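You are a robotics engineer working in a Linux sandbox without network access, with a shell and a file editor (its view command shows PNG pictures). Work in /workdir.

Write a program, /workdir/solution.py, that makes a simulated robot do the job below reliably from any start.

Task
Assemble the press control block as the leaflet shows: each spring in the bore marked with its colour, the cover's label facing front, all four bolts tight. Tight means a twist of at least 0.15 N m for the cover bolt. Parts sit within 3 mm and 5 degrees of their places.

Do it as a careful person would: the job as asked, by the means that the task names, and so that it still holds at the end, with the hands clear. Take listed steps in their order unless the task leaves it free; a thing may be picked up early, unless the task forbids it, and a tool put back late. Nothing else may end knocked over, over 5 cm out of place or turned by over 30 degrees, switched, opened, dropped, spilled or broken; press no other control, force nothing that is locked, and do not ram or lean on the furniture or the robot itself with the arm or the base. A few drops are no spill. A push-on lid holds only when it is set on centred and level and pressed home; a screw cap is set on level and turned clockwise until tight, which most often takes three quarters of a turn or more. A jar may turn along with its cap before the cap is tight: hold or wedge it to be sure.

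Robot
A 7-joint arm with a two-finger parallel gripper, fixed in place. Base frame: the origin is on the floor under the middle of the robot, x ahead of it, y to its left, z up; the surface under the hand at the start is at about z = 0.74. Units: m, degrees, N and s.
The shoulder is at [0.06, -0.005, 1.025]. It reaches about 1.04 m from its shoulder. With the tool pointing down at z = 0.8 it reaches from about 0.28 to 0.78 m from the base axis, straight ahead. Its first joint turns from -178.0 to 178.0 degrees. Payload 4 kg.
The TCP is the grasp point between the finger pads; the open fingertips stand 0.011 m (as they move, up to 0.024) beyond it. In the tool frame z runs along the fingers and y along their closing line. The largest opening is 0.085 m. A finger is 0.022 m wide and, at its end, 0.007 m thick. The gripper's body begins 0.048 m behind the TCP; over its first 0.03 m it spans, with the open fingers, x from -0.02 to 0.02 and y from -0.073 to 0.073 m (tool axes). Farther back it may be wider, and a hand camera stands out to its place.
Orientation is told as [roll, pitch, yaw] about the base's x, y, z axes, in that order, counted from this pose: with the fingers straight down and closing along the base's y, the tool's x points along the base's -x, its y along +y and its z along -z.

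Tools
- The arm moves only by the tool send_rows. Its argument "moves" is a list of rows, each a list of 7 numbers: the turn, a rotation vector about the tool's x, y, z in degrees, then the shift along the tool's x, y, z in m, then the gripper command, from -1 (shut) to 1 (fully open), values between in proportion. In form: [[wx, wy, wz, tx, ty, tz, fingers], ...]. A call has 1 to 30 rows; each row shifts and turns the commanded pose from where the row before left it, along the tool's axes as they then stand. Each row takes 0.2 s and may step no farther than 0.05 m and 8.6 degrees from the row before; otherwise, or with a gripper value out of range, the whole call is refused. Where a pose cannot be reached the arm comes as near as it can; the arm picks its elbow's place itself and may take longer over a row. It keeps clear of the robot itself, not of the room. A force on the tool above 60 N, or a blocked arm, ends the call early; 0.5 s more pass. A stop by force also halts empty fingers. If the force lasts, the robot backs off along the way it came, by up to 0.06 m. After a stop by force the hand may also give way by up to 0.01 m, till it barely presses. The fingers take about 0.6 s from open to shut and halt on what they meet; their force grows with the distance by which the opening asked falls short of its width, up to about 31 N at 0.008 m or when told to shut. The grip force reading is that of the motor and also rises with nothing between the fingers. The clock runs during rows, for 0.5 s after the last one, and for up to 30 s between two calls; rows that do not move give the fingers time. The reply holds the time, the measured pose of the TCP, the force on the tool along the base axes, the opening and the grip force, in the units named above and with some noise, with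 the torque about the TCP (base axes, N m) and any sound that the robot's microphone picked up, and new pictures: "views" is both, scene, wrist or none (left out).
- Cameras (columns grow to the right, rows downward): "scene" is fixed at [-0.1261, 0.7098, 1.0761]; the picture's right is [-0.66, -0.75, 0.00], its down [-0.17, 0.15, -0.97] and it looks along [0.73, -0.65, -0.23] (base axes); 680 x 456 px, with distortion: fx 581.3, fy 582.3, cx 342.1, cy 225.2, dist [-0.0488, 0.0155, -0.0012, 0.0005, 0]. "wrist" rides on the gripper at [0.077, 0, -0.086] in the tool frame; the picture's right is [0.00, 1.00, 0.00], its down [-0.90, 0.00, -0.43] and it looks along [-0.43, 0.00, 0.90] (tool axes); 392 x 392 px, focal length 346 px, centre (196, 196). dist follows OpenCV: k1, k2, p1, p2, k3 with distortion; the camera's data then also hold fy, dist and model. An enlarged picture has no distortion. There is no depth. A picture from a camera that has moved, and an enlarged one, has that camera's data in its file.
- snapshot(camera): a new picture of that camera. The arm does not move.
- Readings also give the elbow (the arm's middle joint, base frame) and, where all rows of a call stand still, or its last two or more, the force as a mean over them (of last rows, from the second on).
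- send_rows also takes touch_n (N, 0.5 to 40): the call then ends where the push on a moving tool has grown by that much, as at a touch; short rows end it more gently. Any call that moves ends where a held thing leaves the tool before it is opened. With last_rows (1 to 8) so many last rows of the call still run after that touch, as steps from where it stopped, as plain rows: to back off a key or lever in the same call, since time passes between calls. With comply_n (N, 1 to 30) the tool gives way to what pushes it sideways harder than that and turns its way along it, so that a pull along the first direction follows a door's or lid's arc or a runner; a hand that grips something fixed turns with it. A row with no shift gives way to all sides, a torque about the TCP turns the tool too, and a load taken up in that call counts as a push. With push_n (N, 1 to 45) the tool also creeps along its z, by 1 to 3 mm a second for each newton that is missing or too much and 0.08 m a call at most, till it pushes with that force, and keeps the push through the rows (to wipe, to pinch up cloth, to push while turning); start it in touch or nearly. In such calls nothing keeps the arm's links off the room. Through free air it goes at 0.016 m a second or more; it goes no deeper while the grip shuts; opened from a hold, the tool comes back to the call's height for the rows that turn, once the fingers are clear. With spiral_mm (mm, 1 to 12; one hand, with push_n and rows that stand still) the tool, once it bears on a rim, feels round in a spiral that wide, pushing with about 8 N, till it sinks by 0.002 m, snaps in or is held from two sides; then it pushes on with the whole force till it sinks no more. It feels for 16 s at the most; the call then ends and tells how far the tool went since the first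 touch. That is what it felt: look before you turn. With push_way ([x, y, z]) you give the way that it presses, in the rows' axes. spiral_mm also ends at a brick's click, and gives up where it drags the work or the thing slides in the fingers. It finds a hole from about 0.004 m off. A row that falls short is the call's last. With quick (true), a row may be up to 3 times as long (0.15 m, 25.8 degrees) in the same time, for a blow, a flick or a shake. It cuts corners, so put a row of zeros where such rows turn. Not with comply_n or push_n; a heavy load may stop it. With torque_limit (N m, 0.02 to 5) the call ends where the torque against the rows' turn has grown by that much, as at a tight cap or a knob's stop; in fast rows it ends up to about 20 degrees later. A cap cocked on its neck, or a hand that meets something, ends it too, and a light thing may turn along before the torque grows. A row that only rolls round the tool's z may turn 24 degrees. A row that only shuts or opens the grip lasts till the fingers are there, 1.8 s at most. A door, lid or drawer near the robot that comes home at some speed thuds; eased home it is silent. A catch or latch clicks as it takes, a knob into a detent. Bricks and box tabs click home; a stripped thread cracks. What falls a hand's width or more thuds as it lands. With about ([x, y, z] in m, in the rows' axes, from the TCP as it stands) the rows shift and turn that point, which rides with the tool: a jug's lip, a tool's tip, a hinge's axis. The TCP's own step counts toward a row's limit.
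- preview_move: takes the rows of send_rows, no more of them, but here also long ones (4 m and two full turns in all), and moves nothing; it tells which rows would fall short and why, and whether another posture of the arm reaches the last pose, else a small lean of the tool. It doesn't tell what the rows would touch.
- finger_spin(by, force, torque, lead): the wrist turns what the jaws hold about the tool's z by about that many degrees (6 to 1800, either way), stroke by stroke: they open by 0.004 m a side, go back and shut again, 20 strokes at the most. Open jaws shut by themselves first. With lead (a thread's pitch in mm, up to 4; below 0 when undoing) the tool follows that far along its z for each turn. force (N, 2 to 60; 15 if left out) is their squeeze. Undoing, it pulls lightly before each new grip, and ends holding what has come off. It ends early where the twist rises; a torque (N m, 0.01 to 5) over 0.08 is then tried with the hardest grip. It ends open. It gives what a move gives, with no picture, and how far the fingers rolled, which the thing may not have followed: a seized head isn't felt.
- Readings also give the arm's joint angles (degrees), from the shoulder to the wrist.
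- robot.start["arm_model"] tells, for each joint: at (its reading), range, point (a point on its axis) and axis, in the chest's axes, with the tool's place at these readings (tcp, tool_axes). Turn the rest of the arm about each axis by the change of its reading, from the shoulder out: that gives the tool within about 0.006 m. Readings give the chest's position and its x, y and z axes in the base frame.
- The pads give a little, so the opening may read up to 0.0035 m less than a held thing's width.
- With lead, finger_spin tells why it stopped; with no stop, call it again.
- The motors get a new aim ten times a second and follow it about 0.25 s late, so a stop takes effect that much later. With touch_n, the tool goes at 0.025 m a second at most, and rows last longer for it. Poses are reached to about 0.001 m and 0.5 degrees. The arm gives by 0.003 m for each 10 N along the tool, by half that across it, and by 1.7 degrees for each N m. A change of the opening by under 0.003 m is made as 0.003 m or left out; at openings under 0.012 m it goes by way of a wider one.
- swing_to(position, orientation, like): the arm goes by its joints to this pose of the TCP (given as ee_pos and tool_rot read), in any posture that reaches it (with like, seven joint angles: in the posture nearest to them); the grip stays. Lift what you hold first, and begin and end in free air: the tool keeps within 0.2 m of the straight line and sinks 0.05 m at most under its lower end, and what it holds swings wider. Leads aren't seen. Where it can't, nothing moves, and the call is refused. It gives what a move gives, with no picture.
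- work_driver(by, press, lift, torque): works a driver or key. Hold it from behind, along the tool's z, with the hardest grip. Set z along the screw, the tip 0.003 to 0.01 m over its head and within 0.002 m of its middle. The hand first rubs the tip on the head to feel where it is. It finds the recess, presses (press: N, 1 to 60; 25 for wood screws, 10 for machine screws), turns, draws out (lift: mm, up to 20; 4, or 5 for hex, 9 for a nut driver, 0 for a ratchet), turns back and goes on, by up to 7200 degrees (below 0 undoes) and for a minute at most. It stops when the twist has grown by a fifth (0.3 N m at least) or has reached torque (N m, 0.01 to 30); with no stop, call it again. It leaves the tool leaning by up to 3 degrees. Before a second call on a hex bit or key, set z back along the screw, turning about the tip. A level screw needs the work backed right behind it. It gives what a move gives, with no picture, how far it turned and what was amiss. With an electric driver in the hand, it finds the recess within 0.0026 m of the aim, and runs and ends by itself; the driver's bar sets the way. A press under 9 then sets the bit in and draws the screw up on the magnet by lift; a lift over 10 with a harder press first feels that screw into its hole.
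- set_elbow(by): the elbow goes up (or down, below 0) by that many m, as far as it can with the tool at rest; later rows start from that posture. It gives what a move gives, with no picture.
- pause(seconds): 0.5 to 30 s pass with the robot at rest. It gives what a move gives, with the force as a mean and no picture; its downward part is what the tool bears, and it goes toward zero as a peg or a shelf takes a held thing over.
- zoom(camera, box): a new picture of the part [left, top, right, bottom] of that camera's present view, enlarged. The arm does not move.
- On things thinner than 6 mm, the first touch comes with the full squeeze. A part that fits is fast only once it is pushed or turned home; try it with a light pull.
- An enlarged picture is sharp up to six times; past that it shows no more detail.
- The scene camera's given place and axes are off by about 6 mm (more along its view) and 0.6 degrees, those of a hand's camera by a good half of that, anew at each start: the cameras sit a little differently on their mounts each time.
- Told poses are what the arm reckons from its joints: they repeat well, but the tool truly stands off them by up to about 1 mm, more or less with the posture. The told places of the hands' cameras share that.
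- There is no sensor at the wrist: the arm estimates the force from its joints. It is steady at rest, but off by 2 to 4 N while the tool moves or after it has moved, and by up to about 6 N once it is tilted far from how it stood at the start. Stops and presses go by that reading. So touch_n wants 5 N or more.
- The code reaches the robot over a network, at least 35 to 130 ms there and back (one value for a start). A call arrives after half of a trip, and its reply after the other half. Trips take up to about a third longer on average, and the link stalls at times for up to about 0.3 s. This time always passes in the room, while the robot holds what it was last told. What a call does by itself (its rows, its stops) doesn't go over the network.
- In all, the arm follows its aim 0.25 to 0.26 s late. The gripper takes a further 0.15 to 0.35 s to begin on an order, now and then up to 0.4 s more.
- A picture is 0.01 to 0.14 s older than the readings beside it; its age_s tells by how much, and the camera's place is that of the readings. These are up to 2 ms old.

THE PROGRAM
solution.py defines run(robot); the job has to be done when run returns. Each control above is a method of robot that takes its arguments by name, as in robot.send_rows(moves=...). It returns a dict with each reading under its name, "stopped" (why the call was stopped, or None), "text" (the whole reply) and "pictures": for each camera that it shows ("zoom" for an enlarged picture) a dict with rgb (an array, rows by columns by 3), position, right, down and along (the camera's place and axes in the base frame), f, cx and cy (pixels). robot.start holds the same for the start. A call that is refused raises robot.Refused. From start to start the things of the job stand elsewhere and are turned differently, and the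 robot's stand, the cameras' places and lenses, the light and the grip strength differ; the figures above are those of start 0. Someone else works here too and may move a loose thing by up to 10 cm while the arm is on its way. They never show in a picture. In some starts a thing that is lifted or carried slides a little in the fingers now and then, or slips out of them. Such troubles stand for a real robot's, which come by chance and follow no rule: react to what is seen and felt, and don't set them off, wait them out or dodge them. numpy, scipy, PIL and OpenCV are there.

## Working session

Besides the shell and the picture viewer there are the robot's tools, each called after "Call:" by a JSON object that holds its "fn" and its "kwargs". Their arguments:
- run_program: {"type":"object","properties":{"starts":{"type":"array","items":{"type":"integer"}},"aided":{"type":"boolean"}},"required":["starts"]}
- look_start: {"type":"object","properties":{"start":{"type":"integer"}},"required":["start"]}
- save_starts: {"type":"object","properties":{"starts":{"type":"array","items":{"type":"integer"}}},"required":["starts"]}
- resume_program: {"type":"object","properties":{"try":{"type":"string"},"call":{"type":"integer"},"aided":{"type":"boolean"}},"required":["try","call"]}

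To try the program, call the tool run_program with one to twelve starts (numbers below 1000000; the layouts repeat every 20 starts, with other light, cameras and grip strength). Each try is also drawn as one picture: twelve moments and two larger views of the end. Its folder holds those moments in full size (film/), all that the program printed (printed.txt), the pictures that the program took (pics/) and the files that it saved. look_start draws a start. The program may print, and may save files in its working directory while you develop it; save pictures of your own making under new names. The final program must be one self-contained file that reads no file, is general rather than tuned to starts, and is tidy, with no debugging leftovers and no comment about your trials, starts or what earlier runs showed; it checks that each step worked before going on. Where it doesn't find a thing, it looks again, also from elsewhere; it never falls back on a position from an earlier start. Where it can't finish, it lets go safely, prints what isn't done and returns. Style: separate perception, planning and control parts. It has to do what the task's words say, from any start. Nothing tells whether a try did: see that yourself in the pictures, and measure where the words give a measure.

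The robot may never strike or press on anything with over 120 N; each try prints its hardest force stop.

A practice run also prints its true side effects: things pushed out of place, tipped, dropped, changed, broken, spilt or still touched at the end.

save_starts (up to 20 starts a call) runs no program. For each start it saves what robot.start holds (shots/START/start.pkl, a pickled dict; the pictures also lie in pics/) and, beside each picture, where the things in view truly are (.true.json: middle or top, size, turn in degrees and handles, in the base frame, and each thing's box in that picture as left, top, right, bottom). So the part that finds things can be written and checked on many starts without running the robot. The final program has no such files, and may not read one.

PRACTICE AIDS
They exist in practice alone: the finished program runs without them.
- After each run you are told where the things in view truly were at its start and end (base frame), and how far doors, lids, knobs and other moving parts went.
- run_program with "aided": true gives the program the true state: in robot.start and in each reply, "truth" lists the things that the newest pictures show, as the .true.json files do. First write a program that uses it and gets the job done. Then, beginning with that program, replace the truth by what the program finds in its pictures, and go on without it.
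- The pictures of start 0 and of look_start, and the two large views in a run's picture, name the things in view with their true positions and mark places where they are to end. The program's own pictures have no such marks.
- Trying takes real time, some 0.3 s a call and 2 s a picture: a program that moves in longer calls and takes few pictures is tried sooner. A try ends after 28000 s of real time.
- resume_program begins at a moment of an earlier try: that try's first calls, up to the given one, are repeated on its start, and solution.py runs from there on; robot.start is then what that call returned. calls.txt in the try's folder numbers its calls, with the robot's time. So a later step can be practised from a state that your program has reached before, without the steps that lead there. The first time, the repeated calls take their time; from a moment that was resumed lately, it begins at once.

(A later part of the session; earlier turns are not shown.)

```bash
cd /workdir; cat src/g_plan.py
```

```text
# ---- Clearance ----

ROOMY, CRAMPED = 6 * MM, 1.5 * MM
FINGER_GAP, RELEASE_GAP = 4 * MM, 3 * MM
LEAST_ENTRY = 5 * MM
TRAVEL_HEIGHT = 0.07    # of the lowest point of hand and load: over every loose part
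LEANS = (0, 10, 18, 25, 31, 37, 43)


@lru_cache(maxsize=256)
def hand_spheres(opening):
    """Spheres that cover the hand, as rows of x, y, z and radius in the tool's frame."""
    spheres = [(x, side * y, z, 0) for low, high in finger_boxes(opening) for side in (1, -1)
               for x, y, z in product(*map(np.linspace, low, high, (5, 2, 6)))]
    for half, z in ((opening / 2 + 0.031, -0.048), (max(0.066, opening / 2 + 0.031), -0.065)):
        spheres += [(x, y, z, 0) for x in (-0.02, 0, 0.02) for y in np.linspace(-half, half, 11)]
    link = np.linspace((opening / 2 + 0.0255, fingertip(opening) - 0.051), (0.06, fingertip(opening) - 0.096), 8)
    spheres += [(x, side * y, z, 0.0075) for x in (-0.007, 0.007) for side in (1, -1) for y, z in link]
    spheres += [(0, 0, z, 0.05) for z in (-0.12, -0.16, -0.2, -0.25, -0.31)]
    return np.array(spheres + [(0.083, 0, -0.098, 0.033), (0.05, 0, -0.125, 0.025)])


def cover_spheres(cover):
    width, length, height = COVER_SIZE
    return np.array([(*cover.point(x, y, z), 0) for y in np.linspace(-length / 2, length / 2, 13)
                     for x in (-width / 2, 0, width / 2) for z in (0, -height)])


@dataclass
class Grasp:
    """How a thing is taken: the pose, the thing's width and spheres, and the fingers' gap to it."""
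    pose: Pose
    width: float
    spheres: np.ndarray
    gap: float = FINGER_GAP
    grip: Grip = None
    play: float = 0.0   # how much farther the fingers may close as they turn the thing

    @property
    def held_spheres(self):
        """The thing's spheres in the tool's frame."""
        return np.c_[(self.spheres[:, :3] - self.pose.place) @ self.pose.axes, self.spheres[:, 3]]


def clearance(poses, spheres, solids, table):
    """For each pose, how near the spheres come to the solids or the table."""
    points = np.array([pose.place + spheres[:, :3] @ pose.axes.T for pose in poses])
    gaps = points[..., 2] - table
    for solid in solids:
        gaps = np.minimum(gaps, solid.distance(points))
    return (gaps - spheres[:, 3]).min(axis=1)


def with_room(bench, poses, spheres):
    """Those of the poses that keep well clear of everything."""
    return [pose for pose in poses if pose and
            clearance([pose], spheres, bench.solids(), bench.block.table)[0] > 0.02]


def in_sight(pose, opening, point, radius):
    """Whether the camera sees a disc at that point past the fingers and what they hold."""
    rim = (point + arc(radius + 3 * MM, count=8).points - pose.place) @ pose.axes
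    seen = (rim - CAMERA_PLACE) @ CAMERA_AXES
    rays = CAMERA_PLACE + np.linspace(0.2, 1, 60)[:, None, None] * (rim - CAMERA_PLACE)
    rays[..., 1] = np.abs(rays[..., 1])
    return np.all(np.abs(seen[:, :2]) < 0.49 * seen[:, 2:]) and not any(
        np.all((rays >= (low[0], 0, low[2])) & (rays <= high), axis=-1).any()
        for low, high in finger_boxes(opening))


# ---- Routes ----

def polar(pose):
    """Bearing, radius and height about the shoulder, then the wrist's roll and the lean."""
    natural = natural_heading(pose.place)
    return np.array([natural - 180, flat_distance(pose.place, SHOULDER), pose.place[2],
                     pose.heading - natural, pose.lean])


def from_polar(angle, radius, z, roll, lean):
    return Pose(SHOULDER * (1, 1, 0) + turn_z(angle) @ (radius, 0, z), angle + 180 + roll, lean)


def eased(pose):
    """The pose, leaning less if the arm cannot take it as it is."""
    poses = (replace(pose, lean=pose.lean - np.copysign(by, pose.lean))
             for by in np.arange(0, abs(pose.lean), 4))
    return next(filter(reachable, poses), pose)


def sweep(start, goal):
    """Poses on the arc about the shoulder from one pose to the other."""
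    count = int(max(np.linalg.norm(goal.place - start.place) / 0.042,
                    np.hypot(goal.heading - start.heading, goal.lean - start.lean) / 7)) + 1
    between = np.linspace(polar(start), polar(goal), count + 1)[1:-1]
    return [eased(from_polar(*values)) for values in between] + [goal]


def climb(pose, height, widest):
    """Poses that lead straight up from the pose, then in or out as far as the reach demands."""
    poses = [pose.at_height(z) for z in np.arange(pose.place[2], height, 0.01)]
    poses = [pose for pose in poses if reachable(pose, slack=5 * MM)][-1:]
    angle, radius, z, roll, lean = polar(pose)
    for shift in sorted(np.arange(-50, 30) * 0.01, key=abs):
        top = from_polar(angle, min(radius, widest) + shift, max(z, height), roll, lean)
        if reachable(top):
            return poses + [top] if shift or widest < radius else [top]
    return poses + [pose.at_height(max(z, height))]


def plan_route(bench, start, goal, spheres):
    """Poses that lead up, over everything on the bench and down to the goal."""
    solids, table = bench.solids(), bench.block.table
    ends = clearance([start, goal], spheres, solids, table)
    enough = np.clip(ends.min() - MM, 7 * MM, 0.012)
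    if np.linalg.norm(goal.place - start.place) < 0.12:
        direct = [start.toward(goal, share) for share in np.linspace(0, 1, 12)]
        if clearance(direct, spheres, solids, table).min() > enough and all(map(reachable, direct[1:])):
            return [goal]
    hanging = np.array([np.max(spheres[:, 3] - spheres[:, :3] @ pose.axes[2]) for pose in (start, goal)])
    best = (-np.inf, None)
    for lift, widest in ((0, 1), (0.035, 1), (0.07, 1), (0.07, 0.62), (0.07, 0.48), (0.14, 0.48),
                         (0.22, 1), (0.22, 0.42)):
        up, down = (climb(pose, table + TRAVEL_HEIGHT + lift + hang, widest)
                    for pose, hang in zip((start, goal), hanging))
        across = up + sweep(up[-1], down[-1]) + down[-2::-1]
        stations = [a.toward(b, share) for a, b in zip(across, across[1:]) for share in (0, 0.5, 1)]
        room = clearance(stations, spheres, solids, table).min()
        room -= 0.004 * sum(not reachable(pose, slack=8 * MM) for pose in across)
        route = across[:1] + across + [goal]    # the doubled pose keeps the corner from being cut
        if room > 0.012:
            return route
        if room > best[0]:
            best = room, route
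    return best[1]


# ---- Grasps and placings ----

def headings_at(place, step=10):
    return natural_heading(place) + np.arange(-130, 131, step)


def roll_of(pose):
    return abs(pose.heading - natural_heading(pose.place))


def top_grip(width, depth, lean, ahead=0.0):
    """The grip whose pads cover `depth` of an upright thing, `ahead` of its middle."""
    along = Pose(UP, 0, lean).axes[:, 2]
    pads = fingertip(width) - depth / 2 * np.cos(np.radians(lean))
    return Grip(lean, pads * along + (ahead, 0, depth / 2))


def workable(pose, rise):
    """Whether the arm takes the pose and can go straight up from it."""
    return roll_of(pose) < WRIST_ROLL_LIMIT and all(
        reachable(pose.moved(UP * z)) for z in (0, rise))


def barred(bench, pose):
    """Whether the hand has been stopped before on its way down to much the same pose."""
    return any(flat_distance(pose.place, other.place) < 0.015 and abs(pose.lean - other.lean) < 12
               and abs(wrap(pose.heading - other.heading)) < 18 for other in bench.blocked)


def cramp_cost(room):
    return (2 * np.maximum(ROOMY - room, 0) + 0.1 * np.maximum(0.02 - room, 0)) / MM


def plan_placing(bench, seat, grip):
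    """The heading for putting the part in, how far over its seat it is let go, and the cost."""
    block, kind = bench.block, seat.kind
    top, width = seat.top(block), 2 * kind.radius
    spheres = hand_spheres(width + 2 * RELEASE_GAP)
    solids = [solid for solid in bench.solids() if solid.distance(top) < 0.13]
    highest = block.origin[2] + kind.mouth + kind.length - LEAST_ENTRY - top[2]
    drops = np.linspace(MM, min(highest, 0.024), 8)
    best = None
    for heading in headings_at(top):
        hover = grip.pose(seat.hover(block), heading)
        if not (reachable(hover) and reachable(grip.pose(top, heading))):
            continue
        if kind is not BOLT and not any(in_sight(hover, width, block.mark(colour), MARK_RADIUS)
                                        for colour in COLOURS):
            continue
        room = clearance([grip.pose(top + UP * drop, heading) for drop in drops],
                         spheres, solids, block.table)
        askew = abs(wrap(2 * (heading - block.yaw - 90))) / 2
        costs = ((0.3 * drops + 1.5 * np.maximum(2.5 * MM - room, 0)) / MM
                 + 0.03 * askew + 0.01 * roll_of(hover))
        for drop, cost in zip(drops[room > MM], costs[room > MM]):
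            if best is None or cost < best[2]:
                best = heading, drop, cost
    return best


def grasps_of(bench, part):
    """For each grip that has room at the part: its cost, its best heading and the grip."""
    kind, width = part.kind, 2 * part.kind.radius
    others = replace(bench, parts=[other for other in bench.parts if other is not part])
    solids = [solid for solid in others.solids() if solid.distance(part.top) < 0.2]
    spheres = hand_spheres(width + 2 * FINGER_GAP)
    for aheads in ((0,), (4 * MM, -4 * MM, 7 * MM, -7 * MM)):
        roomy = False
        for lean, ahead in product(LEANS, aheads):
            grip = top_grip(width, kind.grip_depth, lean, ahead)
            poses = [grip.pose(part.top, heading) for heading in headings_at(part.top)]
            poses = [pose for pose in poses if workable(pose, 0.07)]
            if not poses:
                continue
            room = clearance(poses, spheres, solids, bench.block.table)
            costs = (cramp_cost(room) + [0.015 * roll_of(pose) for pose in poses]
                     + [30 * barred(bench, pose) for pose in poses] + 0.12 * lean + 0.5 * abs(ahead) / MM)
            best = np.argmin(costs)
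            roomy |= room[best] > ROOMY and lean >= 18
            if room[best] > CRAMPED:
                yield costs[best], poses[best].heading, grip
        if roomy:
            return


def plan_transfer(bench, seat, parts):
    """The one of these parts that is best taken for the seat, its grasp's heading and the grip."""
    grasps = sorted(((*grasp, part) for part in parts for grasp in grasps_of(bench, part)),
                    key=lambda grasp: grasp[0])
    bench = replace(bench, parts=[other for other in bench.parts if other not in parts])
    placings, least, best = {}, np.inf, None
    for cost, heading, grip, part in grasps:
        if cost + 1 > least:
            break
        key = (grip.lean, *grip.offset)
        if key not in placings:
            placings[key] = plan_placing(bench, seat, grip)
        if placings[key] and cost + placings[key][2] < least:
            least, best = cost + placings[key][2], (part, heading, grip)
    return best


def look_pose(bench, part, heading, grip):
    """The pose straight over the grasp, with the fingers clear of anything that may stand there."""
    rise = max(0.022, bench.block.table + 0.065 - part.top[2]) + part.kind.grip_depth
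    return grip.pose(part.top + UP * rise, heading)


def assembly_seats(block):
    """The seats of what goes under the cover, in the leaflet's order."""
    bores = [((0.0, block.bore_y[colour]), colour) for colour in COLOURS]
    return ([Seat(kind, hole, f"{kind.name} in the {colour} bore")
             for kind in (CAGE, POPPET) for hole, colour in bores]
            + [Seat(SPRINGS[colour], hole, f"{colour} spring") for hole, colour in bores]
            + [Seat(ORIFICE, ORIFICE_HOLE, "orifice")]
            + [Seat(DOWEL, hole, f"dowel {number}") for number, hole in enumerate(DOWEL_HOLES, 1)])


def bolt_seats():
    """The bolts' seats, crosswise."""
    return [Seat(BOLT, hole, f"bolt {number}") for number, hole in enumerate(BOLT_HOLES, 1)]


def plan_cover(bench):
    """The grip for the cover and the tool's heading from the cover's yaw; None if there is no room."""
    cover, block = bench.cover, bench.block
    seat = block.point(0, 0, COVER_SIZE[2])
    solids = replace(bench, cover=None).solids()
    best = None
    for lean, turn in product((0, 10, 18, 25, -10), (90, -90)):
        grip = top_grip(COVER_SIZE[0], 0.02, lean, ahead=3 * MM)
        take = unwound(grip.pose(cover.origin, cover.yaw + turn))
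        put = unwound(grip.pose(seat, block.yaw + turn))
        if not (reachable(take) and reachable(take.moved(UP * 0.08)) and roll_of(take) < 165
                and workable(put, 0.06)):
            continue
        for gap in (7 * MM, 3 * MM):
            room = clearance([take], hand_spheres(COVER_SIZE[0] + 2 * gap), solids, block.table)[0]
            cost = 0.2 * abs(lean) + 0.03 * roll_of(take) + (2 * max(ROOMY - room, 0) - gap / 2) / MM
            if room > CRAMPED and (best is None or cost < best[0]):
                best = cost, grip, turn, gap
    return best and best[1:]


def plan_laying_flat(bench):
    """For a cover that lies askew: its grasp, and the pose that lays it on free table; or None."""
    cover, solids, table = bench.cover, replace(bench, cover=None).solids(), bench.block.table
    top = cover.point(0, 0, -COVER_SIZE[2] / 2) + replace(cover, roll=0).axes[:, 2] * COVER_SIZE[2] / 2
    spots = [spot for spot, room in sorted(bench.free, key=lambda free: -free[1])
             if 0.35 < flat_distance(spot, SHOULDER) < 0.62 and room > 0.05][:80]
    for depth, gap, lean, turn in product((0.02, 0.014), (0.01, 3 * MM), (0, 12, -12, 24), (90, -90)):
        grip, heading = top_grip(COVER_SIZE[0], depth, lean), cover.yaw + turn
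        pose = Pose(np.zeros(3), heading, lean - np.sign(turn) * cover.pitch)
        pose = unwound(pose.moved(top - grip.top(pose)))
        grasp = Grasp(pose, COVER_SIZE[0] + 6 * MM, cover_spheres(cover), gap, grip, play=6 * MM)
        hand = hand_spheres(grasp.width + 2 * gap)
        if (roll_of(pose) > 160 or not (reachable(pose) and reachable(pose.moved(UP * 0.05)))
                or barred(bench, pose) or clearance([pose], hand, solids, table)[0] < MM):
            continue
        for spot, twist in product(spots, (0, 45, -45, 90, -90)):
            release = grip.pose(spot + UP * (COVER_SIZE[2] - MM), natural_heading(spot) + twist)
            if (workable(release, 0.06) and
                    clearance([release], np.vstack([hand, grasp.held_spheres]), solids, -np.inf)[0] > 0.02):
                return grasp, release
    return None


def side_views(bench, cover):
    """Views from which one of the cover's long sides is seen, the easiest first."""
    poses = []
    for turn, lean in product(range(0, 360, 20), (0, 12, 40, 52)):
        pose = unwound(viewpoint(cover.point(0, 0, -0.016), 0.27, cover.yaw + turn, lean))
        facing = abs(pose.axes @ CAMERA_ALONG @ turn_z(cover.yaw)[:, 0])
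        if facing > 0.2 and workable(pose, 0):
            poses.append((0.004 * roll_of(pose) - min(facing, 0.4), pose))
    return with_room(bench, [pose for _, pose in sorted(poses, key=lambda entry: entry[0])],
                     hand_spheres(FULL_OPENING))


# ---- Standing a fallen part up ----

TURNING_LEANS = (-25, -20, -10, 0, 15, 30, 45, 65, 70)
LEAST_COVER = 6 * MM


def close_views(bench, target):
    """Up to three views of the target from different sides, the open and steep ones first."""
    def cost(pose):
        sight = target - np.outer(np.linspace(0, 0.2, 80), pose.axes @ CAMERA_ALONG)
        gaps = np.min([solid.distance(sight) for solid in bench.bodies()], axis=0)
        hidden = gaps.min() < min(gaps[0], 8 * MM) - MM
        return abs(pose.lean - NADIR_LEAN) + 0.05 * roll_of(pose) + 100 * hidden

    poses = [viewpoint(target, 0.24, natural_heading(target) + twist, lean)
             for twist in (0, -40, 40, -80, 80, -120, 120) for lean in (NADIR_LEAN, 0, 12, 38, 50, 62)]
    chosen = []
    for pose in sorted(with_room(bench, filter(reachable, poses), hand_spheres(FULL_OPENING)), key=cost):
        ray = pose.axes @ CAMERA_ALONG
        if all(ray @ other.axes @ CAMERA_ALONG < np.cos(np.radians(23)) for other in chosen):
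            chosen.append(pose)
    return chosen[:3]


def crosswise_grasps(part):
    """Grasps across the part: each with its cost and the lean for setting the part down.

    The part is set down upright if the hand can turn that far, and lying otherwise.
    """
    kind, width, spheres = part.kind, 2 * part.kind.radius, part.spheres
    depths = np.arange(0.5 * MM, kind.length, MM)
    depths = depths[kind.radius_at(depths) == kind.radius]
    azimuths = [bearing(part.axis)] if 3 < part.tilt < 177 else range(0, 360, 30)
    for side, lean, tilt in product((1, -1), TURNING_LEANS, (0, kind.lying_tilt)):
        down = lean + side * (part.tilt - tilt)
        poses = [unwound(Pose(part.middle, azimuth + 90 + 90 * side, lean)) for azimuth in azimuths]
        if not TURNING_LEANS[0] - 1 < down < TURNING_LEANS[-1] + 2:
            continue
        axis = part.axis @ poses[0].axes
        across = np.array([-axis[2], 0, axis[0]]) * np.copysign(1, axis[0])
        for depth, beyond in product(np.arange(0, kind.length + MM, 4 * MM), np.arange(-6, 11, 1.5) * MM):
            top = (0, 0, fingertip(width)) + depth * axis - beyond * across
            x, _, z = (top - np.outer(depths, axis)).T
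            held, firm = (depths[(np.abs(x) < 0.0105) & (np.abs(fingertip(width) - 0.014 - z) < half)]
                          for half in (0.013, 0.0105))
            if len(held) * MM >= LEAST_COVER and min(top[2], top[2] - kind.length * axis[2]) > -0.032:
                cost = (20 * (tilt > 0) + sum(0.25 * max(16 - len(some), 0) for some in (held, firm))
                        + 0.02 * abs(lean) + 0.08 * abs(held.mean() - kind.length / 2) / MM)
                for pose in poses:
                    grasp = Grasp(replace(pose, place=part.top - pose.axes @ top), width, spheres)
                    yield cost + 0.02 * roll_of(pose), grasp, down


def oblique_grasps(part):
    """Grasps from any side, which only serve to carry a lying part into the open."""
    skin, spheres = part.skin - part.middle, part.spheres
    for heading, lean in product(headings_at(part.middle, 13), (0, 15, -15, 30, 45)):
        axes = Pose(UP, heading, lean).axes
        x, y, z = (skin @ axes).T
        endwise = abs(part.axis @ axes[:, 1])
        for ahead in np.arange(-24, 25, 3) * MM:
            between, held = (np.abs(x - ahead) < half for half in (0.014, 0.008))
            if held.mean() < 0.15:
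                continue
            width = np.ptp(y[between])
            play = (width - 2 * part.kind.foot_radius) * (endwise < 0.97)
            for beyond in (1.5 * MM, 3 * MM, 5 * MM, 8 * MM):
                place = (ahead, y[between].min() + width / 2, z[held].mean() + beyond - fingertip(width - play))
                cost = (36 + 0.05 * abs(lean) + (0.25 * abs(ahead) - 0.5 * beyond) / MM
                        + 16 * endwise * np.sqrt(1 - min(endwise, 1) ** 2))
                yield cost, Grasp(Pose(part.middle + axes @ place, heading, lean), width, spheres, play=play), lean


def carried(part, taken, pose):
    """The part that was taken at one pose, with the tool at another."""
    turn = pose.axes @ taken.axes.T
    return Part(part.kind, pose.place + turn @ (part.top - taken.place), turn @ part.axis)


def resting_pose(part, taken, spot, heading, lean):
    """The pose at which the part, as it was taken, rests on that spot."""
    pose = Pose(spot, heading, lean)
    moved = carried(part, taken, pose)
    return pose.moved(np.r_[(spot - moved.middle)[:2], spot[2] - moved.lowest])


def plan_setting_down(bench, part, grasp, lean):
    """The nearest pose with that lean that sets the held part on free table; None if there is none.

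    A part that is laid down must leave room for the grasp that stands it up.
    """
    solids, spheres = bench.solids(), hand_spheres(round(grasp.width + 2 * FINGER_GAP, 3))
    spots = [(spot, min(room, *(solid.distance(spot) for solid in solids), 0.08))
             for spot, room in bench.free if 0.4 < flat_distance(spot, SHOULDER) < 0.56]
    for spot, room in sorted(spots, key=lambda free: flat_distance(free[0], part.top) - 6 * free[1])[:60]:
        poses = [resting_pose(part, grasp.pose, spot, heading, lean) for heading in headings_at(spot, 26)]
        for pose in sorted(poses, key=lambda pose: abs(roll_of(pose) - 1.3 * max(lean, 0))):
            moved, needed = carried(part, grasp.pose, pose), [pose]
            if moved.tilt > 10:
                needed.append(unwound(Pose(moved.top + UP * 0.012, bearing(moved.axis) + 180, -25)))
            if (room > 0.04 and all(workable(each, 0.06) and roll_of(each) < 125 for each in needed)
                    and clearance(needed, spheres, solids, -np.inf).min() > 0.015):
                return pose
    return None


def plan_righting(bench, part):
    """The grasp and the pose of release that stand the part on free table, or bring that nearer."""
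    bench = replace(bench, parts=[other for other in bench.parts if other is not part])
    table = bench.block.table
    solids = [solid for solid in bench.solids() if solid.distance(part.top) < 0.3]
    ends = [part, part.reversed()] if part.kind.ends_alike else [part]
    options = [(*option, end) for end in ends for option in crosswise_grasps(end)]
    if 30 < part.tilt < 150:
        options += [(*option, part) for option in oblique_grasps(part)]
    hopeless = set()
    for _, grasp, lean, end in sorted(options, key=lambda option: option[0] + 60 * barred(bench, option[1].pose)):
        pose, shut = grasp.pose, hand_spheres(round(grasp.width - grasp.play, 3))
        down = resting_pose(end, pose, np.r_[0, 0, table], 0, lean)
        if (round(lean) in hopeless or clearance([pose, down], shut, [], table).min() < 0.7 * MM
                or not workable(pose, 0.05) or clearance([pose], shut, solids, -np.inf)[0] < 0.5 * MM):
            continue
        for gap in (FINGER_GAP, 2 * MM):
            if clearance([pose], hand_spheres(round(grasp.width + 2 * gap, 3)), solids, -np.inf)[0] > MM:
                if down := plan_setting_down(bench, end, grasp, lean):
                    return replace(grasp, gap=gap), down
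                hopeless.add(round(lean))
                break
    return None
```

```bash
cd /workdir; cat src/a_model.py
```

```text
"""Assemble the press control block: cages, poppets, springs, orifice, dowels, cover and bolts.

The file has five sections: the parts' drawings, perception, planning, control and the job.
Lengths are in metres and angles in degrees; positions are in the robot's base frame.
"""
from contextlib import suppress
from dataclasses import dataclass, field, fields, replace
from functools import cached_property, lru_cache
from itertools import permutations, product

import cv2
import numpy as np
from scipy.optimize import least_squares
from scipy.spatial.transform import Rotation

# ======================================================================================
# The parts' drawings
# ======================================================================================

MM = 0.001
UP = np.array([0.0, 0.0, 1.0])
NOMINAL_TABLE = 0.74

# The block's frame lies in the middle of its top: x from its front to its back, y to the left.
BLOCK_SIZE = np.array([84, 200, 56]) * MM
BORE_PITCH = 56 * MM
MARK_X = -34.5 * MM
MARK_RADIUS = 6.5 * MM
ORIFICE_HOLE = (16 * MM, -28 * MM)
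DOWEL_HOLES = ((16 * MM, 28 * MM), (-16 * MM, -28 * MM))
BOLT_HOLES = tuple((x * MM, y * MM) for x, y in ((18, 82), (-18, -82), (-18, 82), (18, -82)))
COLOURS = ("green", "red", "blue")

# The cover's frame is laid like the block's, so its label faces along -x.
COVER_SIZE = np.array([56, 184, 32]) * MM
COVER_HOLE_RADIUS = 4.5 * MM

# What else stands on the table: the hex key in its stand, two racks and the leaflet.
HANDLE_RADIUS, HANDLE_HEIGHT = 8 * MM, 76 * MM
STAND_SIZE = np.array([37, 41, 34]) * MM
RACK_SIZES = np.array([(37, 281, 18.5), (31, 297, 24.5)]) * MM
LEAFLET_WIDTH, LEAFLET_HEIGHT, LEAFLET_DEPTH, LEAFLET_TILT = 0.42, 0.27, 0.2, 26.0


@dataclass(frozen=True)
class Kind:
    """A round part. Its sizes are given in millimetres and kept in metres."""
    name: str
    look: str               # the paint or shade by which it is found
    radius: float
    length: float
    foot_radius: float
    grip_depth: float       # how far the fingers reach down from its top
    mouth: float            # where its hole begins, over the block's top
    seated: float           # where its top ends, over the block's top
    rings: tuple            # the edges on its top, as (radius, height)
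    foot_rings: tuple = ()  # those on its foot, if its ends differ
    ribbed: tuple = ()      # from where to where under its top its flank is grooved
    raised: float = 0       # how far a rack lifts it off the table

    def __post_init__(self):
        def scaled(size):
            return tuple(map(scaled, size)) if isinstance(size, tuple) else size * MM

        for size in fields(self)[2:]:
            object.__setattr__(self, size.name, scaled(getattr(self, size.name)))

    @property
    def ends_alike(self):
        return not self.foot_rings

    @property
    def lying_tilt(self):
        """Its angle from upright when it lies on a level top."""
        return 90 - np.degrees(np.arctan2(self.radius - self.foot_radius, self.length - self.grip_depth))

    def radius_at(self, depth):
        return np.where(depth < self.grip_depth, self.radius, self.foot_radius)


CAGE = Kind("cage", "grey", 15.5, 54, 15.5, grip_depth=16, mouth=0, seated=10,
            rings=((15, 0), (10.1, 0), (9.1, -1)), foot_rings=((14.1, 0), (6.1, 0)), ribbed=(44, 51))
POPPET = Kind("poppet", "grey", 9, 54, 9, grip_depth=16, mouth=10, seated=18,
              rings=((9, -0.5), (8.5, 0), (7.1, 0), (6.3, -0.8)), foot_rings=((9, -1.2), (7.85, 0)),
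              ribbed=(8, 24))
SPRINGS = {colour: Kind(f"{colour} spring", colour, 6, 38, 6, grip_depth=13, mouth=18, seated=26,
                        rings=((5.7, -1), (3.6, -1)), raised=7) for colour in COLOURS}
ORIFICE = Kind("orifice", "brass", 6, 24, 6, grip_depth=9, mouth=0, seated=12,
               rings=((5, 0), (6, -1), (1.2, 0)))
DOWEL = Kind("dowel", "grey", 5, 30, 5, grip_depth=11, mouth=0, seated=14, rings=((4, 0), (5, -1)))
BOLT = Kind("bolt", "dark", 6.5, 53, 4, grip_depth=8, mouth=32, seated=40,
            rings=((6.4, -0.6), (3.6, 0)), foot_rings=((3.2, 0), (6.4, -45)), raised=5)
BOLT_THREAD = 5 * MM
PARTS_LIST = {CAGE: 3, POPPET: 3, **dict.fromkeys(SPRINGS.values(), 1), ORIFICE: 1, DOWEL: 2, BOLT: 4}


def trace(*words, **values):
    pass


def unit(v):
    return v / np.linalg.norm(v, axis=-1, keepdims=True)


def wrap(angle):
    return (angle + 180.0) % 360.0 - 180.0


def turn_z(angle):
    c, s = np.cos(np.radians(angle)), np.sin(np.radians(angle))
    return np.array([[c, -s, 0.0], [s, c, 0.0], [0.0, 0.0, 1.0]])


def turn_y(angle):
    c, s = np.cos(np.radians(angle)), np.sin(np.radians(angle))
    return np.array([[c, 0.0, s], [0.0, 1.0, 0.0], [-s, 0.0, c]])


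def bearing(v):
    return float(np.degrees(np.arctan2(v[1], v[0])))


def flat_distance(p, q):
    return float(np.hypot(p[0] - q[0], p[1] - q[1]))


def box_distance(u, v):
    """The signed distance from a right-angled corner, given those from its two faces."""
    return np.sqrt(np.maximum(u, 0) ** 2 + np.maximum(v, 0) ** 2) + np.minimum(np.maximum(u, v), 0)


@dataclass
class Frame:
    """A level frame: its origin and its turn about the vertical."""
    origin: np.ndarray
    yaw: float

    @property
    def axes(self):
        return turn_z(self.yaw)

    def point(self, x, y, z=0.0):
        return self.origin + self.axes @ (x, y, z)

    def local(self, points):
        return (points - self.origin) @ self.axes


@dataclass
class Slant(Frame):
    """A frame that is also pitched about its x, and then rolled about its y."""
    pitch: float
    roll: float

    @property
    def axes(self):
        return Rotation.from_euler("ZXY", (self.yaw, self.pitch, self.roll), degrees=True).as_matrix()


@dataclass
class Prism:
    """An upright box with rounded sides; its frame lies in the middle of its top."""
    frame: Frame
    half: tuple = (0.0, 0.0)
    radius: float = 0.0

    def beside(self, points):
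        """How far the points are from its footprint; below zero inside."""
        local = np.abs(self.frame.local(points))
        return box_distance(local[..., 0] - self.half[0], local[..., 1] - self.half[1]) - self.radius

    def distance(self, points):
        return box_distance(self.beside(points), self.frame.local(points)[..., 2])

    def corners(self, floor, margin=0.0):
        ways = arc(1, count=16).points
        rim = np.sign(ways) * (*self.half, 0) + 1.02 * (self.radius + margin) * ways
        rim = self.frame.origin + rim @ self.frame.axes.T
        return np.vstack([rim + UP * margin, rim + UP * (floor - self.frame.origin[2])])


@dataclass
class Leaflet:
    """The leaning leaflet; its frame lies in the middle of its foot, with x to its back."""
    frame: Frame

    def distance(self, points):
        x, y, z = np.moveaxis(self.frame.local(points), -1, 0)
        tilt = np.radians(LEAFLET_TILT)
        return np.max([z * np.sin(tilt) - x * np.cos(tilt), np.abs(y) - LEAFLET_WIDTH / 2,
                       z - LEAFLET_HEIGHT, x - LEAFLET_DEPTH], axis=0) - 5 * MM

    @property
    def footprint(self):
        return Prism(replace(self.frame, origin=self.frame.point(LEAFLET_DEPTH, 0)),
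                     (LEAFLET_DEPTH, LEAFLET_WIDTH / 2))

    def corners(self, floor, margin=0.0):
        half = LEAFLET_WIDTH / 2 + 0.012
        outline = ((-margin, floor - self.frame.origin[2]), (LEAFLET_DEPTH, 0),
                   (LEAFLET_HEIGHT * np.tan(np.radians(LEAFLET_TILT)), LEAFLET_HEIGHT + 0.01))
        return np.array([self.frame.point(x, y, z) for x, z in outline for y in (-half, half)])


@dataclass(eq=False)
class Part:
    """A round part: the middle of its top, and its axis from its foot to its top."""
    kind: Kind
    top: np.ndarray
    axis: np.ndarray = field(default_factory=UP.copy)

    @property
    def tilt(self):
        return float(np.degrees(np.arccos(np.clip(self.axis[2], -1, 1))))

    @property
    def middle(self):
        return self.top - self.axis * self.kind.length / 2

    @property
    def lowest(self):
        kind = self.kind
        depths = np.array([0, kind.grip_depth - 1e-6, kind.length])
        return np.min(self.top[2] - depths * self.axis[2] - kind.radius_at(depths) * np.hypot(*self.axis[:2]))

    @property
    def solid(self):
        level, half = np.hypot(*self.axis[:2]), self.kind.length / 2
        rise = half * abs(self.axis[2]) + self.kind.radius * level
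        return Prism(Frame(self.middle + UP * rise, bearing(self.axis)), (half * level, 0), self.kind.radius)

    @property
    def spheres(self):
        """Spheres that fill it, as rows of x, y, z and radius."""
        kind = self.kind
        depths = np.linspace(kind.radius, kind.length - kind.foot_radius, 4)
        return np.c_[self.top - np.outer(depths, self.axis), kind.radius_at(depths)]

    @property
    def skin(self):
        """Points all over its flank."""
        kind, depths = self.kind, np.linspace(0, self.kind.length, 28)[:, None, None]
        around = arc(1, count=16).points @ (turn_z(bearing(self.axis)) @ turn_y(self.tilt)).T
        return (self.top - depths * self.axis + kind.radius_at(depths) * around).reshape(-1, 3)

    def reversed(self):
        return Part(self.kind, self.top - self.axis * self.kind.length, -self.axis)

    def resting(self, level):
        """The same part, raised or lowered until it touches that level."""
        return replace(self, top=self.top + UP * (level - self.lowest))


def among(part, parts):
    """Whether one of the parts is of the same kind and at the same place."""
    return any(other.kind is part.kind and flat_distance(other.middle, part.middle) < 4 * MM
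               for other in parts)


@dataclass(frozen=True)
class Seat:
    """A place for a part: a hole in the block's frame, or the cover's hole over it."""
    kind: Kind
    hole: tuple
    name: str

    def top(self, block):
        """Where the part's top is once it has dropped in; a bolt then rests on its thread."""
        return block.point(*self.hole, self.kind.seated + BOLT_THREAD * (self.kind is BOLT))

    def hover(self, block):
        """Where the part's top is while the camera checks the hole and the grip."""
        return block.point(*self.hole, (0.066 if self.kind is BOLT else 0.036) + self.kind.length)


def cover_solid(frame):
    return Prism(frame, tuple(COVER_SIZE[:2] / 2))


def standing_box(frame, size, table):
    """A box of that size that stands on the table under the frame."""
    return Prism(Frame(np.r_[frame.origin[:2], table + size[2]], frame.yaw), tuple(size[:2] / 2))


TOOL_DOWN = np.diag([-1.0, 1.0, -1.0])
CAMERA_PLACE = np.array([0.0768, 0.0, -0.086])
CAMERA_ALONG = unit(np.array([-0.4293, 0.0, 0.9031]))
CAMERA_AXES = np.array([(0, 1, 0), np.cross(CAMERA_ALONG, (0, 1, 0)), CAMERA_ALONG]).T
FULL_OPENING = 0.085


def fingertip(opening):
    """How far the fingertips stand beyond the TCP."""
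    return float(np.interp(opening, [0, 0.02, 0.04, 0.06, 0.085],
                           [0.024, 0.0235, 0.0215, 0.018, 0.011]))


def finger_boxes(opening):
    """Boxes around the finger on the tool's +y side, as their lowest and highest corners."""
    pad, tip = opening / 2, fingertip(opening)
    return [((-0.011, pad, tip - 0.038), (0.011, pad + 0.0075, tip)),
            ((-0.008, pad + 0.0075, tip - 0.038), (0.008, pad + 0.0135, tip - 0.007)),
            ((-0.016, pad, tip - 0.056), (0.016, pad + 0.03, tip - 0.038))]


def finger_corners(opening, margin=1.5 * MM):
    """The corners of the boxes around both fingers and their knuckles, in the tool's frame."""
    knuckle = (-0.018, opening / 2, -0.06), (0.018, 0.075, fingertip(opening) - 0.05)
    return [np.array(list(product(*zip(np.subtract(low, margin), np.add(high, margin))))) * side
            for low, high in [*finger_boxes(opening), knuckle] for side in ((1, 1, 1), (1, -1, 1))]


@dataclass
class Pose:
    """A tool pose with a level closing line. A positive lean lifts the camera over the TCP."""
    place: np.ndarray
    heading: float
    lean: float = 0.0

    @property
    def axes(self):
        return turn_z(self.heading) @ turn_y(self.lean) @ TOOL_DOWN

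    def moved(self, by):
        return replace(self, place=self.place + by)

    def at_height(self, z):
        return replace(self, place=np.array([self.place[0], self.place[1], z]))

    def toward(self, other, share):
        return Pose(self.place + share * (other.place - self.place),
                    self.heading + share * (other.heading - self.heading),
                    self.lean + share * (other.lean - self.lean))


@dataclass
class Grip:
    """How a thing sits in the hand: the lean at which it is upright, and where its top then is
    from the TCP, in level axes turned by the tool's heading."""
    lean: float
    offset: np.ndarray

    def pose(self, top, heading):
        return Pose(top - turn_z(heading) @ self.offset, heading, self.lean)

    def top(self, pose):
        return pose.place + turn_z(pose.heading) @ turn_y(pose.lean - self.lean) @ self.offset
```

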